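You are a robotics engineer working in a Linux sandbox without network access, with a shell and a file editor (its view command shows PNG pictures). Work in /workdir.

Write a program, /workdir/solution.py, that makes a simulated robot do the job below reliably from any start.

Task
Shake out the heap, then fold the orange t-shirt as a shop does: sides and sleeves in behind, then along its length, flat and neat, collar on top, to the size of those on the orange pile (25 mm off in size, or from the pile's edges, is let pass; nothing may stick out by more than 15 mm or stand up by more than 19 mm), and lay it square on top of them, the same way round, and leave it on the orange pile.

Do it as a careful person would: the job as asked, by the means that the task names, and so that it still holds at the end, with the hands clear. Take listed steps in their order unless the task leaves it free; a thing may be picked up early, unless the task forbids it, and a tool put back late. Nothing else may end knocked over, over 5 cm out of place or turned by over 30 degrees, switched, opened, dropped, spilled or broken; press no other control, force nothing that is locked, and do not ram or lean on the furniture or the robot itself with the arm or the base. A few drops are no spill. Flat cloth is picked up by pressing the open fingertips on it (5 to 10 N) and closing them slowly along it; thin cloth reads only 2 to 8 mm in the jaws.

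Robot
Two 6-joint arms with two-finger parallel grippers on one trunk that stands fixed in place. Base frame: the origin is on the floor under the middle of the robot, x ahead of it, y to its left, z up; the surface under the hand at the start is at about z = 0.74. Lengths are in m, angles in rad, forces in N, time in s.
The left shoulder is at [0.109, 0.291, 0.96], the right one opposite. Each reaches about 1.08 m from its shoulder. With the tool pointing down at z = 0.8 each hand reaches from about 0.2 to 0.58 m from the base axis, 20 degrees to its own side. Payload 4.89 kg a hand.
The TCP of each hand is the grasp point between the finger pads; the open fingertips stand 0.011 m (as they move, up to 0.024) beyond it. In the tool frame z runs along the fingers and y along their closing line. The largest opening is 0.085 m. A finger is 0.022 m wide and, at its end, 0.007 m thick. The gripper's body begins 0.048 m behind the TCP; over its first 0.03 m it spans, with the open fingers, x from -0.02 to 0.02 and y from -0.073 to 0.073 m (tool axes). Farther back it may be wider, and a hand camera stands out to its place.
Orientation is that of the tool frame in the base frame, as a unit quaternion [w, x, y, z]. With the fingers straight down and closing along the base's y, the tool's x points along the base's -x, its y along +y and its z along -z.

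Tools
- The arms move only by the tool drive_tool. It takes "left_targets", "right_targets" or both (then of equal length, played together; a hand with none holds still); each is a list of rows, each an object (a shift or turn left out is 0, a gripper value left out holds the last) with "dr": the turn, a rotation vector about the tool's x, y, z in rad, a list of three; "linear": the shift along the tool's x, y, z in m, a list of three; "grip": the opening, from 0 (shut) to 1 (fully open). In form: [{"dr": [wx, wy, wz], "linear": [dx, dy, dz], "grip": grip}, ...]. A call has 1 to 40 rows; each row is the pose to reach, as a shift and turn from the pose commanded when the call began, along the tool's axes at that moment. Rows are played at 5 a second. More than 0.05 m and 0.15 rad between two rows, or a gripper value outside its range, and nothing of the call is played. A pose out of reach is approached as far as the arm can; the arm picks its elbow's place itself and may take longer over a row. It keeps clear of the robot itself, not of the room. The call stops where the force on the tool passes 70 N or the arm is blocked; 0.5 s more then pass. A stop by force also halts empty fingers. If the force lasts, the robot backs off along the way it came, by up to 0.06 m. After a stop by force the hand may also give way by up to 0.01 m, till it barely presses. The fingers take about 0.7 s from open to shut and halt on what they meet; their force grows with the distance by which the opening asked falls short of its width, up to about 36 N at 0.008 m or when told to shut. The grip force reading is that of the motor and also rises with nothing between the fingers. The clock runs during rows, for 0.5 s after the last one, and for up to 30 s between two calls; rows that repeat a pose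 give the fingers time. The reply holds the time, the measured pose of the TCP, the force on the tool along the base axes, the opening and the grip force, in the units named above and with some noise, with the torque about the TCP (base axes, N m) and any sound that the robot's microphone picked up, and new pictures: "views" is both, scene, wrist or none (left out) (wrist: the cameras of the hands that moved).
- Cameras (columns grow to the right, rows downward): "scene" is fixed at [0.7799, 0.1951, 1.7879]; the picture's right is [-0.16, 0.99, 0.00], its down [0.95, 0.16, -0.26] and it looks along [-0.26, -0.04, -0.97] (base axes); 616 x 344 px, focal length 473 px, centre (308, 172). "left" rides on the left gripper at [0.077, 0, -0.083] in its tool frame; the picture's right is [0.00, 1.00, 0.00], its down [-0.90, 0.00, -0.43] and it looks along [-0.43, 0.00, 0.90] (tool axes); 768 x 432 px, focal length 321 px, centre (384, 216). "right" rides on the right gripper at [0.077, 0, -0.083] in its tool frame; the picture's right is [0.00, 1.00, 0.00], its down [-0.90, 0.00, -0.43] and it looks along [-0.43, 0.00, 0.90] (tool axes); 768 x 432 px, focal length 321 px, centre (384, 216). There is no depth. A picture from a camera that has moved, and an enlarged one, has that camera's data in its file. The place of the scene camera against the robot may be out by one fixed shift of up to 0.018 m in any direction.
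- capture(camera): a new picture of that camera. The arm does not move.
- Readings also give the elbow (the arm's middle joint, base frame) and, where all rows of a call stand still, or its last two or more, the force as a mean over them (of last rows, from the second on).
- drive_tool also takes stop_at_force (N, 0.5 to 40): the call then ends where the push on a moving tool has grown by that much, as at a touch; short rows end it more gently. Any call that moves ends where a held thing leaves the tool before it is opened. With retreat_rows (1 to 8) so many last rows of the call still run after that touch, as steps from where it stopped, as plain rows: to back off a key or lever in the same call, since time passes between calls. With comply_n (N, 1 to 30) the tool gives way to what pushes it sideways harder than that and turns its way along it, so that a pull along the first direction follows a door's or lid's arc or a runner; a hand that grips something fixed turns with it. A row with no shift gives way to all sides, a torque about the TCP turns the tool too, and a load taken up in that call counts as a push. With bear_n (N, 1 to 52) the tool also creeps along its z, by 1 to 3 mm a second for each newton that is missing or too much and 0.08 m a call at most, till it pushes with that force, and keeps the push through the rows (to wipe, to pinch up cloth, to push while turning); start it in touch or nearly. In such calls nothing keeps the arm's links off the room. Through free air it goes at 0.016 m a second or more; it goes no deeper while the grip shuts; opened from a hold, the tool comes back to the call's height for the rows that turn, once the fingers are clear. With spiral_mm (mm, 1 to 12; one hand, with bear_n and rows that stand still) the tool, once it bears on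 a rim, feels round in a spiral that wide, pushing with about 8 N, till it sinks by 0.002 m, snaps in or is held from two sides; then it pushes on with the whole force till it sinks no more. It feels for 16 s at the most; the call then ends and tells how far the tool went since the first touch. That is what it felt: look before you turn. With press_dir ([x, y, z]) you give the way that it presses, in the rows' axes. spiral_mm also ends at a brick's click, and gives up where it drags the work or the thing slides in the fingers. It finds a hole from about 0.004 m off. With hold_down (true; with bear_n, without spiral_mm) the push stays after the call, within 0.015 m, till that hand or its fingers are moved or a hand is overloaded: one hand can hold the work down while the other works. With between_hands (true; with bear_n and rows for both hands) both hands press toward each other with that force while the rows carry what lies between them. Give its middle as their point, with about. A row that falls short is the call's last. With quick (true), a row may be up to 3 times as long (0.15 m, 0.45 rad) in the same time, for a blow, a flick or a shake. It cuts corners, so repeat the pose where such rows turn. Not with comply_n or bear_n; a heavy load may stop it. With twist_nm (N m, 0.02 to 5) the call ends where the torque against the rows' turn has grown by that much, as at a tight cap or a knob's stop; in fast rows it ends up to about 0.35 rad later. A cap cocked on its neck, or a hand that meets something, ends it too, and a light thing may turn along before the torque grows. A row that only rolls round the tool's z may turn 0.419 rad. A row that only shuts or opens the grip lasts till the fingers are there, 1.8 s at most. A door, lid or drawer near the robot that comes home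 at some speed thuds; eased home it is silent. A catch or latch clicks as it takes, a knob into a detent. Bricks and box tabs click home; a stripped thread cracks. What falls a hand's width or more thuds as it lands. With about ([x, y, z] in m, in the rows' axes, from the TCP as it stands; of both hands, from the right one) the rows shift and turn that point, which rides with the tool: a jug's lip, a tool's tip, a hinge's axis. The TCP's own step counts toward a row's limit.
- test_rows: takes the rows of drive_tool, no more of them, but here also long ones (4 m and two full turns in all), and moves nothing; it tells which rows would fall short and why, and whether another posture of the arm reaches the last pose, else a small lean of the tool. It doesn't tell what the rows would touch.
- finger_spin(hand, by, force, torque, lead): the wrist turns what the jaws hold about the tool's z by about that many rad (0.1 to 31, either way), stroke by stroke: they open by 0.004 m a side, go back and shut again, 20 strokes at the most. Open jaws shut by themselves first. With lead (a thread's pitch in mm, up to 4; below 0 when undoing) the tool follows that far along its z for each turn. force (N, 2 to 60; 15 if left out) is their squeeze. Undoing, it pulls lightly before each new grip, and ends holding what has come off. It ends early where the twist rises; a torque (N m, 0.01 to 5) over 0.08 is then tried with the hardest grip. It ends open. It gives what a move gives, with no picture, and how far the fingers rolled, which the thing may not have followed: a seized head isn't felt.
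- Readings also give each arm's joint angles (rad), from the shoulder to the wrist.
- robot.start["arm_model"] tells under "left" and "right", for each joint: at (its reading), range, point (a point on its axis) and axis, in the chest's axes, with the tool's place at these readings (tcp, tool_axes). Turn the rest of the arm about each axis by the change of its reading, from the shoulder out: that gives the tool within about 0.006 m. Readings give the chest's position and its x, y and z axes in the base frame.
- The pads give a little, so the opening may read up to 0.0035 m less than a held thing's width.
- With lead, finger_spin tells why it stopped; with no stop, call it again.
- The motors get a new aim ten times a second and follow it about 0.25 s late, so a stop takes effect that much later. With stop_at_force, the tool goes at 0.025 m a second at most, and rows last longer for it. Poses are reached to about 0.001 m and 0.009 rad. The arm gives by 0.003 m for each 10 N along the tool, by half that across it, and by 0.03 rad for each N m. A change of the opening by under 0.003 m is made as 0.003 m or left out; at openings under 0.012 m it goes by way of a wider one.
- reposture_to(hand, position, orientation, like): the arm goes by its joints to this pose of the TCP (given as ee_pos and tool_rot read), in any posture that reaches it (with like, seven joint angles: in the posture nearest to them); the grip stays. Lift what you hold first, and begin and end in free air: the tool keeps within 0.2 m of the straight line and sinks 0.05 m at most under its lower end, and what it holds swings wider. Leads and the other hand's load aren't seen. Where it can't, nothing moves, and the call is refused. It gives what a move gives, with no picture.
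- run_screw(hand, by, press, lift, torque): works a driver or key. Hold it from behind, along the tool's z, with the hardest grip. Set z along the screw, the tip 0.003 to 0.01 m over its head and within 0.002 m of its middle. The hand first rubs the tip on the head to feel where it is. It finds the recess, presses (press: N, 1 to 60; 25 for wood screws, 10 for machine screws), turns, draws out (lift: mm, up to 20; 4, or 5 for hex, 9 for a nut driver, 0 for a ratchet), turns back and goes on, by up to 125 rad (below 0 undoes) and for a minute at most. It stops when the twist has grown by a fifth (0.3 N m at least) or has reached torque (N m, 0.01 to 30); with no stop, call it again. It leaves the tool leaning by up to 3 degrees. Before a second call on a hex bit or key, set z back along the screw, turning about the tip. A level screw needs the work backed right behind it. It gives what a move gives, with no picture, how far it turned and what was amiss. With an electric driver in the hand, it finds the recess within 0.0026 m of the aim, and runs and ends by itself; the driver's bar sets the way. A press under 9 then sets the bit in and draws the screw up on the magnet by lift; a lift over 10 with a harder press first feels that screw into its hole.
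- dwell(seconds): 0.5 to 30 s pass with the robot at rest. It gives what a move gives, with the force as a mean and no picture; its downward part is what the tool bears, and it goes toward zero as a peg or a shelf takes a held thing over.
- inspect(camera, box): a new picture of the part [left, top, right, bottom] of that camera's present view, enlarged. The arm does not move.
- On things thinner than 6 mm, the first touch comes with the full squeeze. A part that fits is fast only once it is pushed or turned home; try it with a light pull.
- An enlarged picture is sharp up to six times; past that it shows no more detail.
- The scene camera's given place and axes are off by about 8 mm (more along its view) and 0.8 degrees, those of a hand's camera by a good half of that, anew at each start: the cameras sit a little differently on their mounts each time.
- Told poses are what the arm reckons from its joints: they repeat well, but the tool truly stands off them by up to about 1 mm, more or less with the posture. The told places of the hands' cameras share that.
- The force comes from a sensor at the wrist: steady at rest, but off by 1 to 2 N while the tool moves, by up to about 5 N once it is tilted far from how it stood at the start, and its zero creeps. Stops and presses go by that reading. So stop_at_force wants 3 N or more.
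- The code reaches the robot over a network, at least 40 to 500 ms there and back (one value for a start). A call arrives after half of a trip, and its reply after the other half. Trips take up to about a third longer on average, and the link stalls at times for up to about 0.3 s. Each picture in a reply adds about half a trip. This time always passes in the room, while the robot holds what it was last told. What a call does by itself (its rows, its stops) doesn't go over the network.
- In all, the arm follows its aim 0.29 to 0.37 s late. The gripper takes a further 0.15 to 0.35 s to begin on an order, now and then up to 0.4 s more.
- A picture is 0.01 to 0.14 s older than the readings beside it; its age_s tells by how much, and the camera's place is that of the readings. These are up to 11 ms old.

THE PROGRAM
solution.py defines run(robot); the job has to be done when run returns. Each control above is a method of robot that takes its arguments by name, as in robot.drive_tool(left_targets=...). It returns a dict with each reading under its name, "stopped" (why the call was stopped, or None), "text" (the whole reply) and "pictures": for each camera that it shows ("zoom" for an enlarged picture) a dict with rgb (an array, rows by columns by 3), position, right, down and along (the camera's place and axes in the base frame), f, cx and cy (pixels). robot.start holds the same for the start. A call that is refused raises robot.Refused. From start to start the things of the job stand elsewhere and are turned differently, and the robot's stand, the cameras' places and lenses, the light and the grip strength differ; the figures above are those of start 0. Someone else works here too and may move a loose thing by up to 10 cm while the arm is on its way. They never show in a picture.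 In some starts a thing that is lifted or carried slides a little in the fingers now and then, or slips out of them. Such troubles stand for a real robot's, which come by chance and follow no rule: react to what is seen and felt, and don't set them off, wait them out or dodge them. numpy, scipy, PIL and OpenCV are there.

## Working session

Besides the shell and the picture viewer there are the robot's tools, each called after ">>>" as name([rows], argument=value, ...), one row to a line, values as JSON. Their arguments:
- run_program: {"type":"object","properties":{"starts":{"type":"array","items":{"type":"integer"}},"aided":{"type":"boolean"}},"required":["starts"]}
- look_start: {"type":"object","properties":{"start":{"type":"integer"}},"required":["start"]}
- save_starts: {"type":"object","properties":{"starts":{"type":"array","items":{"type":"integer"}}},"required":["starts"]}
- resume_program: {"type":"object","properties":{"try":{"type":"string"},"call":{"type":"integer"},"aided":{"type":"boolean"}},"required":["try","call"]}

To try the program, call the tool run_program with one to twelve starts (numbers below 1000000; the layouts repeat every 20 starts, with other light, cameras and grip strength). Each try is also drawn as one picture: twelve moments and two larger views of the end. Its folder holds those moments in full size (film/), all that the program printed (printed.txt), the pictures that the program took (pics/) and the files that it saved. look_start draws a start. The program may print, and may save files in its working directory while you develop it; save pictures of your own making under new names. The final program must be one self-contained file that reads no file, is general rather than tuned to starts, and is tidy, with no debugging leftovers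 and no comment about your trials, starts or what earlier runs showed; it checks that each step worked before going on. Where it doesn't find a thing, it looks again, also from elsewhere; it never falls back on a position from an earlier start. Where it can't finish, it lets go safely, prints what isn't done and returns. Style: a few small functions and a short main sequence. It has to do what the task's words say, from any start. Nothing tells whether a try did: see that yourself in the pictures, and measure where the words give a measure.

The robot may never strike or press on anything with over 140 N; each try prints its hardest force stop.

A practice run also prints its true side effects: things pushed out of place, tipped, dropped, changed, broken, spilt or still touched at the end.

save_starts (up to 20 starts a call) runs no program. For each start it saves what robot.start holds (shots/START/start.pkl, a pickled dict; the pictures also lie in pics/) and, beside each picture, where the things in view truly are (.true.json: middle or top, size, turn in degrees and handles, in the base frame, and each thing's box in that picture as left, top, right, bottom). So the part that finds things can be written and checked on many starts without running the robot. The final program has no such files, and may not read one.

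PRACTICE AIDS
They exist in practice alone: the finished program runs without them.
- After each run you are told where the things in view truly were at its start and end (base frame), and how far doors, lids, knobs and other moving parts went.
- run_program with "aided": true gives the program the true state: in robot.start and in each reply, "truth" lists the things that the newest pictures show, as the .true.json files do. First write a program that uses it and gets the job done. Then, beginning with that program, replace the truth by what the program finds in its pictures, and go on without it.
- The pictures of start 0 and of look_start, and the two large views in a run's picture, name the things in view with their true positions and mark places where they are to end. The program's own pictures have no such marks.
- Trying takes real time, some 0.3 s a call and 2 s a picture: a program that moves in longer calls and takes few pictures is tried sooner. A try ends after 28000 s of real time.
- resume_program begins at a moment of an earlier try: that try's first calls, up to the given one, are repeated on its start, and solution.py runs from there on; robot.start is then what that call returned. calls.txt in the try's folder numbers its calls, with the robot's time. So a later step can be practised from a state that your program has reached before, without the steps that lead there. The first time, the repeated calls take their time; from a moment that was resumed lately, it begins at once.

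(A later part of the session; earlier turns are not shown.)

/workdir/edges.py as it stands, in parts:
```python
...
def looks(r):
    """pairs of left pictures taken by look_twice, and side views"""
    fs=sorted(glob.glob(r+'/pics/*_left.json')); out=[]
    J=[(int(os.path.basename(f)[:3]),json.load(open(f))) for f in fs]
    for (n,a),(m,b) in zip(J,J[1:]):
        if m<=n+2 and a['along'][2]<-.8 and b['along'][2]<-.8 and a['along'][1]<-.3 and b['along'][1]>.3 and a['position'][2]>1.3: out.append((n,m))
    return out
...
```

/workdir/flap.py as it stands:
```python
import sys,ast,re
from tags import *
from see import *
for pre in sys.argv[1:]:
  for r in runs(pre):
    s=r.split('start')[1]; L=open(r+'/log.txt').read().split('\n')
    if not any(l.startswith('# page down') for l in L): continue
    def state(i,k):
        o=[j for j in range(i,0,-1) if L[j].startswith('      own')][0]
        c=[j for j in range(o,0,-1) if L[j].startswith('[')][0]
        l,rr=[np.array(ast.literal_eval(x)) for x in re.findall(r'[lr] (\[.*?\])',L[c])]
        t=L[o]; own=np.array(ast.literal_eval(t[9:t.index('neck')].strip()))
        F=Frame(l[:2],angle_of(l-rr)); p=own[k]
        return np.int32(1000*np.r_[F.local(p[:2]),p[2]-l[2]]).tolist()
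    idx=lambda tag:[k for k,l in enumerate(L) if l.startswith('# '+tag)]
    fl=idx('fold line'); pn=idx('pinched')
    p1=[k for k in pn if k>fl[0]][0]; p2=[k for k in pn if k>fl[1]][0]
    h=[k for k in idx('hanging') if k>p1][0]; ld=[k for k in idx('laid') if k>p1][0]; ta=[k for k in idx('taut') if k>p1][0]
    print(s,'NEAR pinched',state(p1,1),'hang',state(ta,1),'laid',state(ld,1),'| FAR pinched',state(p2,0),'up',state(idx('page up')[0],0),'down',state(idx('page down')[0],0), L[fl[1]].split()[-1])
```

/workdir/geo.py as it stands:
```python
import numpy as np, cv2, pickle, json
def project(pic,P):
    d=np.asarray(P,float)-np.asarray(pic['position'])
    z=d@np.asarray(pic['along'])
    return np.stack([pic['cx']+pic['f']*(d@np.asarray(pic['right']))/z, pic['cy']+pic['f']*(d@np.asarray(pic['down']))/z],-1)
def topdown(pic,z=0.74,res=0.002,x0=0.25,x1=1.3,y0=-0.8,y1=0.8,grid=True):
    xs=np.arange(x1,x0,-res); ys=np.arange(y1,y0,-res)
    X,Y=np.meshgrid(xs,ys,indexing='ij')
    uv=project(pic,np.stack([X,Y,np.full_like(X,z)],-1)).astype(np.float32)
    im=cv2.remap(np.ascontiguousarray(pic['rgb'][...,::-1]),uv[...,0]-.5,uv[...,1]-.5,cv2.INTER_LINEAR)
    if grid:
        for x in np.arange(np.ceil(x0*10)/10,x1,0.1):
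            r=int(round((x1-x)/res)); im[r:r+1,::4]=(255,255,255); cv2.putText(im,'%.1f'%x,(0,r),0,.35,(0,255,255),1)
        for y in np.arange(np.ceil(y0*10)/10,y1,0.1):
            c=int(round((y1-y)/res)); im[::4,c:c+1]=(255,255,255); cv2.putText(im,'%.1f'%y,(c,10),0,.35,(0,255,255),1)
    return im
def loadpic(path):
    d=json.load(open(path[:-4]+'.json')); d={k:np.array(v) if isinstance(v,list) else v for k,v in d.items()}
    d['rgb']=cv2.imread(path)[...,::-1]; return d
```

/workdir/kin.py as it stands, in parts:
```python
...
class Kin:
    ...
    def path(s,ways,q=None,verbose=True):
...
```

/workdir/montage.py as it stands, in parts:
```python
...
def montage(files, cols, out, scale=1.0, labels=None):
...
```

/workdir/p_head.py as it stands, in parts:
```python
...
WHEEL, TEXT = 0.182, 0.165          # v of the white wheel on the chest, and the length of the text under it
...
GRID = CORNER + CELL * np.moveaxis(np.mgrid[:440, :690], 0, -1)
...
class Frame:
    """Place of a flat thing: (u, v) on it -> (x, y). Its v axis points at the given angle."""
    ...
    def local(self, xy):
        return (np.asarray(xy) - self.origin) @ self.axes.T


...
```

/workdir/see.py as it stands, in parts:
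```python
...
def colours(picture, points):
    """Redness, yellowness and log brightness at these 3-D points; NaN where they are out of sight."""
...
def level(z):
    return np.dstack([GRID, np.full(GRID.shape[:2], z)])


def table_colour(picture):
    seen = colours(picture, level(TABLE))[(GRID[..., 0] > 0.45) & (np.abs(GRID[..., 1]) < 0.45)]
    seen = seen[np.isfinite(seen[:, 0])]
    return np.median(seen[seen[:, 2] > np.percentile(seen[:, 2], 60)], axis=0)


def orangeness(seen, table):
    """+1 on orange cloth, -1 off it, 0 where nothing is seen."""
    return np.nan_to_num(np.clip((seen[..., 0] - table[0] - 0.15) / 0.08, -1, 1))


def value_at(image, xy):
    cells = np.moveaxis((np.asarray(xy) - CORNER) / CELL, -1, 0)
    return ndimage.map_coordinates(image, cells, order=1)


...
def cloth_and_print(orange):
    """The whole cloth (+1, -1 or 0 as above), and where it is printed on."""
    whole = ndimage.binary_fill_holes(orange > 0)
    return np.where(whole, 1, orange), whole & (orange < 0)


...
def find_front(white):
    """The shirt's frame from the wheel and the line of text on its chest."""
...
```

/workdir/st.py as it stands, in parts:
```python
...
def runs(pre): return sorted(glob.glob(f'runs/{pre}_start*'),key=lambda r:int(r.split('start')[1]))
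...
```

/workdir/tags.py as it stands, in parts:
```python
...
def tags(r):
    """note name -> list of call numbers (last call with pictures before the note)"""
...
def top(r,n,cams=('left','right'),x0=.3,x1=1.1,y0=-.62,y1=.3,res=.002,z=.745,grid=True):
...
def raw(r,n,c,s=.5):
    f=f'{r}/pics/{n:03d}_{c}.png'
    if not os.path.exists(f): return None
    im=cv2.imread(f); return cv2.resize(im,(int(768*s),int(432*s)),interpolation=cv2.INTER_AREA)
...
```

```bash
cd /workdir; for r in runs/019_*/; do echo $r $(grep '^# check' $r/log.txt) $(grep '^# pinched' $r/log.txt | tail -1) $(grep '^# strip \[' $r/log.txt | head -2 | cut -c8-29); done; python hem.py 019 | cut -d'|' -f1,2,4; python flap.py 019; python fin2.py 019 507,511,515,516,517,527 3
```

```text
runs/019_start507/ # check [-2.501 -3.11 ] 2.812 [148 148 148 148] 0.164 0.824 # pinched {'left': 8.2, 'right': 7.6} [0.273 0.266 0.26 ] [ [0.275 0.265 0.257] [
runs/019_start511/ # check [-15.528 -3.554] 4.948 [154 157 158 160] 0.17 0.833 # pinched {'left': 7.3, 'right': 8.0} [0.277 0.265 0.255] [ [0.282 0.262 0.244] [
runs/019_start515/ # check [ 8.377 -6.522] 4.719 [142 142 143 143] 0.166 0.821 # pinched {'left': 7.8, 'right': 8.0} [0.263 0.257 0.251] [ [0.264 0.256 0.25 ] [
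runs/019_start516/ # check [-5.437 0.723] 2.432 [144 144 145 145] 0.163 0.825 # pinched {'left': 8.0, 'right': 8.7} [0.269 0.27 0.271] [ [0.271 0.27 0.269] [
runs/019_start517/ # check [ 7.472 -6.149] 2.64 [142 142 142 143] 0.161 0.824 # pinched {'left': 7.7, 'right': 8.4} [0.251 0.261 0.269] [ [0.251 0.26 0.267] [
runs/019_start527/ # check [-2.134 -6.006] 5.249 [142 142 143 143] 0.155 0.834 # pinched {'left': 8.2, 'right': 7.7} [0.267 0.268 0.268] [ [0.271 0.264 0.257] [
runs/019_start531/ # check [ 8.322 -1.27 ] -2.915 [142 142 143 143] 0.152 0.829 # pinched {'left': 8.7, 'right': 8.3} [0.273 0.272 0.271] [ [0.278 0.268 0.259] [
runs/019_start535/ # check [-2.913 -7.634] 5.911 [140 140 140 141] 0.155 0.826 # pinched {'left': 6.8, 'right': 8.0} [0.254 0.262 0.269] [ [0.255 0.263 0.271] [
runs/019_start536/ # pinched {'right': 4.3}
runs/019_start537/ # check [ 1.054 -7.655] 2.307 [147 148 149 149] 0.163 0.822 # pinched {'left': 7.2, 'right': 7.5} [0.267 0.264 0.261] [ [0.268 0.262 0.256] [
runs/019_start547/ # check [-1.137 1.906] 4.64 [153 154 155 155] 0.165 0.825 # pinched {'left': 7.4, 'right': 9.9} [0.269 0.263 0.257] [ [0.271 0.263 0.256] [
runs/019_start556/ # check [-3.568 0.843] 5.886 [141 141 141 142] 0.159 0.833 # pinched {'left': 7.8, 'right': 8.5} [0.274 0.262 0.252] [ [0.275 0.261 0.248] [
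507 | strip  hem u [18, -44] slv [71, -52] c [-110, 137]| final hem u [29, -34] slv [3, 1] c [-130, 137]
511 | strip  hem u [36, -54] slv [67, -45] c [-139, 144]| final hem u [37, -27] slv [-7, -6] c [-170, 141]
515 | strip  hem u [20, -38] slv [87, -57] c [-123, 133]| final hem u [28, -75] slv [-21, -34] c [-144, 137]
516 | strip  hem u [57, -44] slv [68, -42] c [-110, 112]| final hem u [48, -37] slv [21, 12] c [-141, 138]
517 | strip  hem u [48, -32] slv [82, -77] c [-113, 125]| final hem u [75, -38] slv [-19, -33] c [-139, 125]
527 | strip  hem u [54, -65] slv [35, -47] c [-115, 128]| final hem u [39, -41] slv [-26, 8] c [-126, 133]
531 | strip  hem u [38, -71] slv [73, -56] c [-131, 129]| final hem u [59, -33] slv [-14, 10] c [-113, 134]
535 | strip  hem u [45, -33] slv [81, -47] c [-120, 120]| final hem u [65, -54] slv [-15, -23] c [-143, 133]
537 | strip  hem u [32, -45] slv [79, -67] c [-125, 136]| final hem u [19, -44] slv [-3, -33] c [-148, 149]
547 | strip  hem u [37, -32] slv [79, -37] c [-131, 130]| final hem u [51, -51] slv [13, 11] c [-155, 158]
556 | strip  hem u [23, -45] slv [83, -45] c [-95, 136]| final hem u [21, -43] slv [-29, 1] c [-124, 135]
507 NEAR pinched [-48, 51, -37] hang [-11, 43, -84] laid [42, 33, -64] | FAR pinched [88, 47, -24] up [20, 33, -119] down [-88, 31, -29] 0.74
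511 NEAR pinched [-52, 45, -34] hang [0, 40, -80] laid [44, 32, -57] | FAR pinched [63, 49, -22] up [19, 30, -99] down [-63, 24, -26] 0.74
515 NEAR pinched [-66, 36, -33] hang [-12, 39, -90] laid [40, 31, -22] | FAR pinched [101, 50, -30] up [9, 35, -129] down [-96, 28, -27] 0.785
516 NEAR pinched [-59, 59, -37] hang [-2, 44, -106] laid [72, 51, -30] | FAR pinched [64, 56, -25] up [15, 51, -90] down [-54, 46, -30] 0.74
517 NEAR pinched [-71, 67, -36] hang [0, 57, -104] laid [68, 35, 0] | FAR pinched [82, 64, -23] up [38, 53, -106] down [-39, 26, 6] 0.74
527 NEAR pinched [-59, 39, -37] hang [-9, 26, -86] laid [37, 10, -35] | FAR pinched [78, 32, -28] up [13, 20, -99] down [-73, 18, -24] 0.74
531 NEAR pinched [-36, 52, -38] hang [-8, 46, -67] laid [27, 41, -59] | FAR pinched [83, 42, -33] up [20, 41, -103] down [-72, 38, -11] 0.74
535 NEAR pinched [-93, 41, -31] hang [-27, 33, -114] laid [70, 34, -28] | FAR pinched [82, 67, -25] up [28, 55, -106] down [-71, 51, -27] 0.785
537 NEAR pinched [-68, 51, -22] hang [-23, 39, -104] laid [64, 39, -30] | FAR pinched [90, 63, -19] up [31, 57, -113] down [-82, 54, -28] 0.785
547 NEAR pinched [-56, 67, -36] hang [-2, 55, -92] laid [66, 50, -22] | FAR pinched [91, 46, -23] up [21, 37, -117] down [-88, 40, -28] 0.74
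556 NEAR pinched [-44, 30, -36] hang [-7, 23, -74] laid [50, 19, -30] | FAR pinched [102, 22, -24] up [30, 4, -127] down [-75, 2, -26] 0.74
507 top 0.826 corners [[119, 181], [-132, 179], [-130, -154], [137, -156]] neck [-16, -162] hem [[29, -95, 794], [-34, -96, 804]]
511 top 0.828 corners [[-132, 173], [-170, -146], [141, -147], [127, 173]] neck [-18, -175] hem [[37, -94, 787], [-27, -64, 799]]
515 top 0.821 corners [[-127, 183], [-144, -147], [137, -161], [123, 180]] neck [0, -165] hem [[28, -78, 790], [-75, -105, 787]]
516 top 0.829 corners [[-132, 172], [-141, -149], [138, -147], [136, 172]] neck [-10, -166] hem [[48, -121, 792], [-37, -79, 800]]
517 top 0.825 corners [[114, 186], [-133, 177], [-139, -152], [125, -163]] neck [7, -168] hem [[75, -109, 794], [-38, -87, 801]]
527 top 0.835 corners [[124, 179], [-117, 176], [-126, -149], [133, -152]] neck [-16, -158] hem [[39, -84, 795], [-41, -110, 798]]
```

View /workdir/v/a.png

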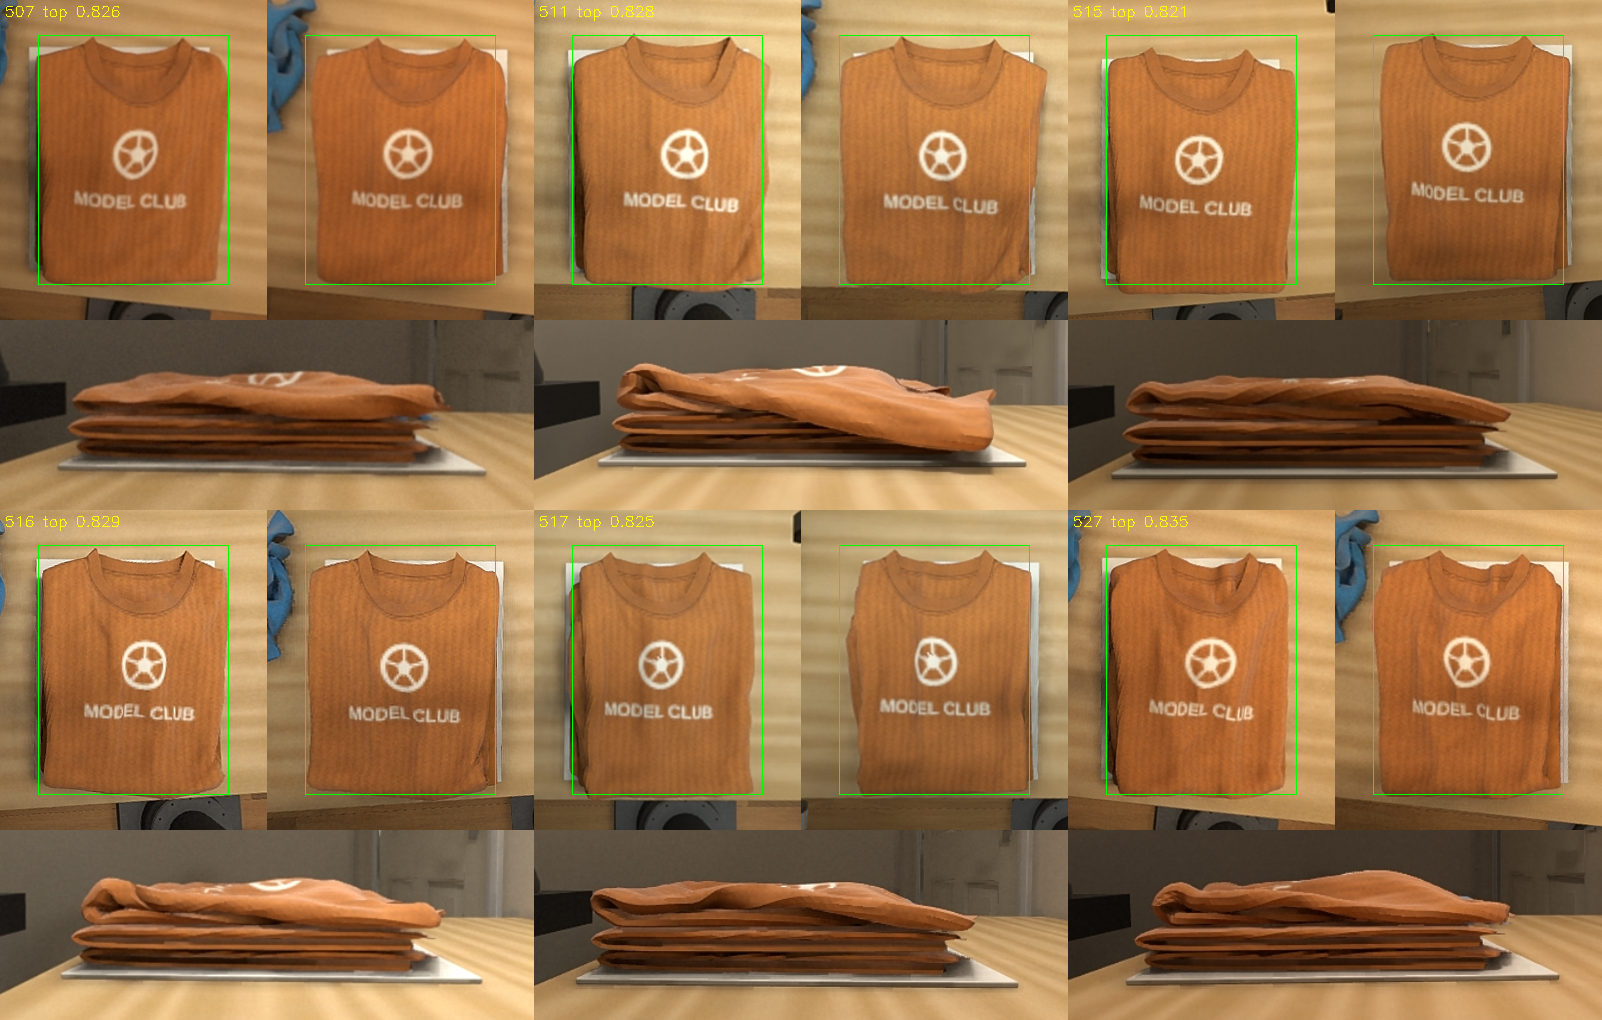

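```bash
cd /workdir; python fin2.py 019 531,535,537,547,556 3; grep -v '^      own' runs/019_start536/log.txt | cut -c1-200 | grep '^#\|stopped' | head -70
```

```text
531 top 0.833 corners [[122, 183], [-130, 179], [-113, -163], [134, -141]] neck [-11, -157] hem [[59, -107, 792], [-33, -63, 798]]
535 top 0.826 corners [[-125, 179], [-143, -141], [133, -160], [127, 176]] neck [-8, -166] hem [[65, -104, 797], [-54, -110, 790]]
537 top 0.823 corners [[120, 181], [-124, 186], [-148, -147], [149, -152]] neck [-6, -161] hem [[19, -95, 794], [-44, -106, 791]]
547 top 0.829 corners [[117, 181], [-124, 173], [-155, -142], [158, -140]] neck [-1, -168] hem [[51, -100, 791], [-51, -117, 803]]
556 top 0.833 corners [[-127, 174], [-124, -152], [135, -156], [129, 180]] neck [-6, -158] hem [[21, -83, 796], [-43, -104, 795]]
# looked
# looked
# one pile [0.561 0.344] -93.462 1.0
# pile [0.561 0.344] -93.462
# looked
# looked
# one pile [0.56  0.345] -93.259 1.0
# one pile [0.568 0.357] -92.817 1.0
# pile [0.564 0.351] -93.038
# bench 0.348 -0.536
# looked
# chart 1
# heap [ 0.614 -0.102] [ 0.615 -0.134]
# grabbed
# hang right length 0.406
# chart 2
# tip [ 0.493 -0.202]
# pinched {'right': 4.4}
# hang right length 0.787
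# chart 3
# tip [ 0.512 -0.187]
# pinched {'left': 5.5}
# hanging
[1434 t=78.3] l [0.541, 0.208, 1.262] F[-0.3, -0.1, -1.1] g4.8/24 r [0.54, -0.571, 1.26] F[0.1, 0.4, -0.6] g2.4/0 stopped in row 4 (right hand): the held thing left the tool; the commanded pose is now
# TROUBLE Trouble('stopped in row 4 (right hand): the held thing left the tool; the commanded pose is now the measured one')
# looked
# chart 4
# heap [0.527 0.083] [0.534 0.039]
# grabbed
# looked
# chart 5
# pinched {'right': 6.5}
# hang right length 0.386
# chart 6
# tip [ 0.547 -0.206]
# pinched {'right': 6.1}
# hang right length 0.775
# chart 7
# tip [ 0.617 -0.129]
# pinched {'left': 3.2}
# pinched {'left': 4.8}
# hanging
# taut 0.739 [0.0, 0.9, 2.0]
# laid
# looked
# chart 8
# diag 0.963 135.105 True 0 [0.374 0.245]
# pinched {'right': 4.3}
# END
```

View /workdir/v/a.png

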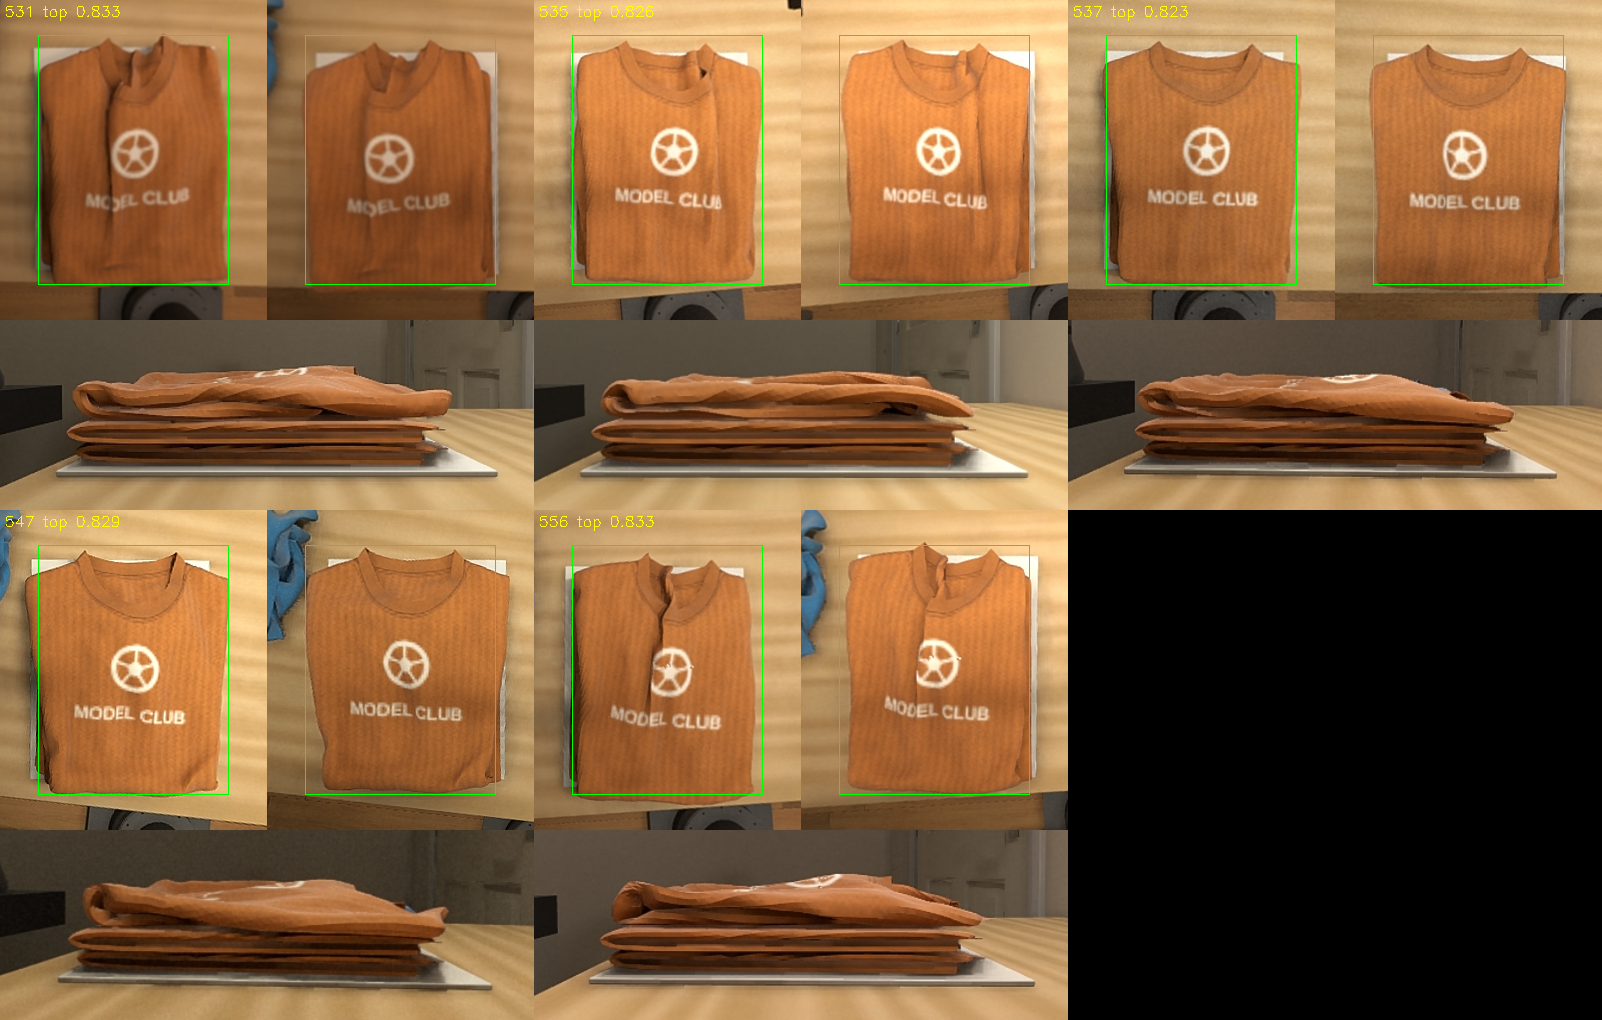

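```bash
cd /workdir; python - <<'EOF'
from tags import *
ims=[];lab=[]
for s in (531,556,535,527,547,511):
    r=f'runs/019_start{s}'; T,own=tags(r)
    ims.append(cv2.resize(top(r,T['looked'][[i for i,k in enumerate(T['looked']) if k<=T['strip seen'][0]][-2]],cams=('right',),x0=.33,x1=.78,y0=-.58,y1=.22,res=.002,grid=False),(400,225))); lab.append(f'{s} strip')
    for t,c in (('pinched','right'),('packet hangs','left'),('packet hangs','right')):
        ims.append(cv2.resize(raw(r,T[t][-1],c,1),(400,225),interpolation=cv2.INTER_AREA)); lab.append(t+' '+c)
montage(ims,4,'v/a.png',labels=lab)
EOF
```

```text
(no output)
```

View /workdir/v/a.png

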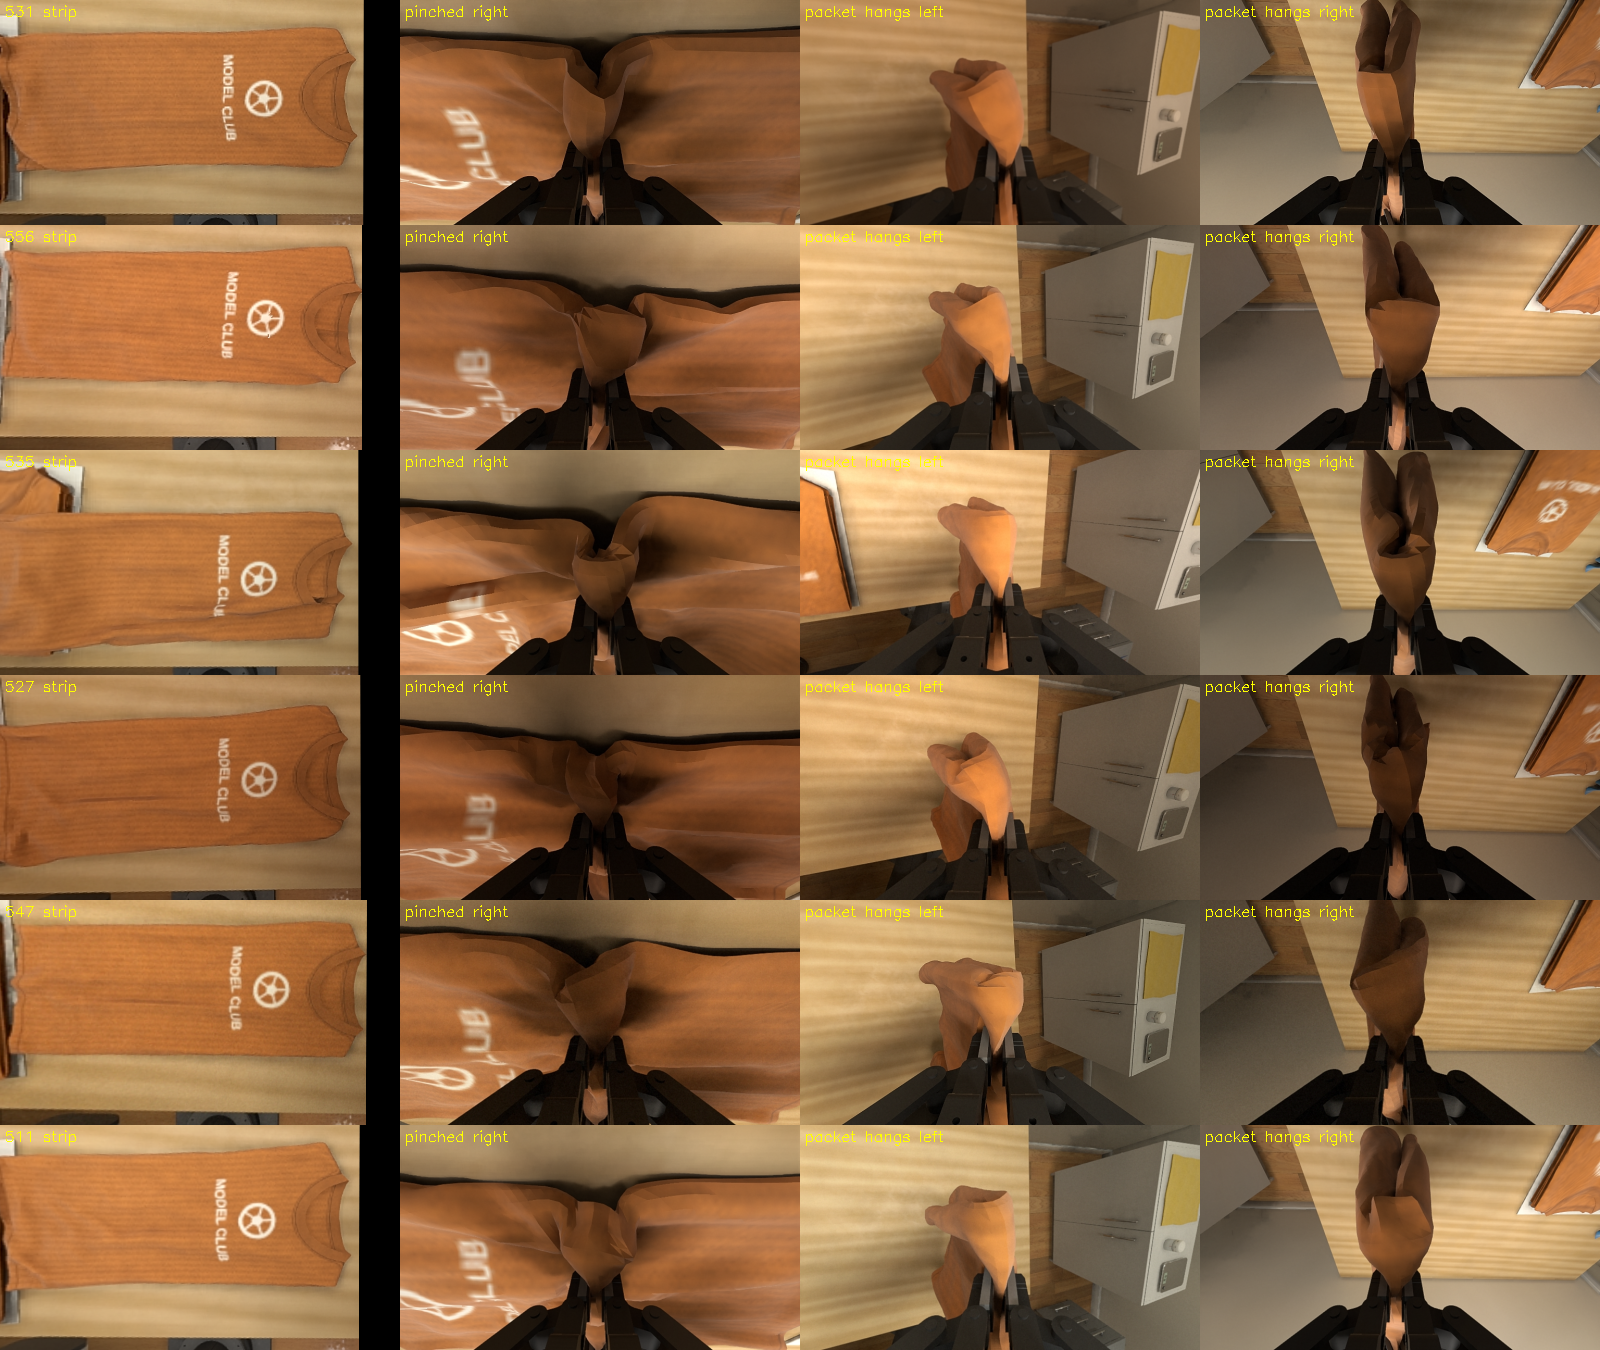

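```bash
cd /workdir; python chk.py 019 | cut -c1-60; python - <<'EOF'
from edges import *
for pre in ('015','016','018','019'):
  for r in runs(pre):
    s=r.split('start')[1]
    L=lambda n,h='left':loadpic(f'{r}/pics/{n:03d}_{h}.png')
    tb=table_colour(L(1)); LK=looks(r)
    th=json.load(open(f'shots/{int(s)%20}/pics/000_scene.true.json'))['things']
    B=Frame(th[0]['top'][:2],np.radians(th[0]['yaw']+270))
    for pair in LK[1:]:
        if os.path.exists(f'{r}/pics/{pair[0]:03d}_right.png'): continue
        o=[]
        for n in pair:
            c,w=cloth_and_print(orangeness(colours(L(n),level(.807)),tb)); w=w&(np.abs(B.local(GRID))<[.143,.186]).all(-1)
            f=find_front(w); u,v=f.local(GRID[w]).T
            wh=np.hypot(u,v-WHEEL)<.052
            us=np.arange(-.11,.111,.002); pr=np.array([np.argmax(value_at(c,B(np.c_[np.full(150,x),-.1-.001*np.arange(150)]))<=0) for x in us])
            o.append([np.ptp(np.percentile(u[wh],[1,99])),np.ptp(np.percentile(v[wh],[1,99])),np.ptp(np.percentile(u[v>WHEEL+.05],[1,99])),us[56+np.argmax(pr[56:])]-us[np.argmax(pr[:55])]])
        print(pre,s,np.int32(1000*np.mean(o,0)),np.int32(1000*np.min(o,0)),end=' | ' if int(s)%2 else '\n')
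EOF
```

```text
019 507 wheel 0.95 text 163 pos [ -2 -10] ang 2.8 collar 17 
019 511 wheel 0.96 text 169 pos [-16 -10] ang 5.0 collar 26 
019 515 wheel 1.00 text 165 pos [  7 -13] ang 4.7 collar 20 
019 516 wheel 0.96 text 162 pos [-5 -6] ang 2.4 collar 13 10
019 517 wheel 0.90 text 160 pos [  7 -13] ang 2.6 collar 16 
019 527 wheel 0.97 text 155 pos [ -2 -12] ang 5.2 collar 17 
019 531 wheel 0.99 text 151 pos [ 8 -8] ang -2.9 collar 20 1
019 535 wheel 0.96 text 154 pos [ -3 -14] ang 5.9 collar 13 
019 537 wheel 0.92 text 162 pos [  0 -14] ang 2.3 collar 10 
019 547 wheel 1.00 text 164 pos [-1 -5] ang 4.6 collar 12 9 
019 556 wheel 0.78 text 158 pos [-4 -6] ang 5.9 collar 23 6 
015 201 [ 70  73 163 143] [ 69  73 163 142] | 015 203 [ 69  73 160 148] [ 68  72 156 144] | 015 204 [ 71  71 168 147] [ 69  70 168 144]
015 206 [ 71  72 164 138] [ 71  72 163 138]
015 208 [ 66  71 160 149] [ 64  70 157 148]
015 209 [ 67  69 162 145] [ 62  69 158 144] | 015 210 [ 70  71 162 144] [ 66  71 161 144]
015 213 [ 70  72 168 140] [ 66  72 166 138] | 015 218 [ 69  72 162 149] [ 67  72 159 148]
015 219 [ 70  71 164 151] [ 69  70 163 150] | 016 307 [ 70  72 167 142] [ 69  72 164 140] | 016 311 [ 69  70 167 140] [ 63  70 166 140] | 016 315 [ 66  69 161 143] [ 64  69 160 142] | 016 316 [ 66  71 163 144] [ 65  70 163 142]
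016 317 [ 70  71 165 149] [ 69  71 163 146] | 016 327 [ 70  71 168 141] [ 69  70 168 140] | 016 335 [ 71  69 165 147] [ 69  69 165 146] | 016 336 [ 69  70 156  96] [ 65  70 156  88]
016 337 [ 68  70 163  40] [ 67  69 162  40] | 016 347 [ 71  72 168 147] [ 68  72 167 146] | 016 355 [ 68  70 166 146] [ 66  70 166 146] | 018 407 [ 68  72 157 138] [ 63  72 153 136] | 018 411 [ 73  75 172 124] [ 71  74 171 122] | 018 415 [ 69  71 164 135] [ 68  71 157 134] | 018 416 [ 66  72 158 111] [ 63  72 156 108]
018 417 [ 71  71 158 127] [ 70  71 157 126] | 018 427 [ 52  71 151  77] [ 47  71 151  76] | 018 431 [ 61  76 144  44] [ 61  76 141  42] | 018 435 [ 70  73 163 137] [ 69  72 159 136] | 018 436 [ 67  73 151 109] [ 63  72 147 108]
018 437 [ 67  70 160 138] [ 62  70 156 138] | 018 447 [ 66  71 140  64] [ 62  71 136  64] | 018 455 [ 71  72 154  88] [ 68  71 153  86] | 019 507 [ 69  73 163 134] [ 66  73 162 132] | 019 511 [ 70  73 168 141] [ 70  73 168 138] | 019 515 [ 72  72 165 141] [ 71  71 165 140] | 019 516 [ 68  71 162 136] [ 66  71 162 134]
019 517 [ 65  71 160 139] [ 63  70 159 136] | 019 527 [ 72  74 155 125] [ 69  74 152 124] | 019 531 [ 72  73 151  85] [ 70  73 150  84] | 019 535 [ 68  70 154 118] [ 66  70 152 116] | 019 537 [ 67  73 162 138] [ 65  73 162 138] | 019 547 [ 70  70 164 135] [ 68  69 163 132] | 019 556 [ 60  73 158  97] [ 59  72 154  96]
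```

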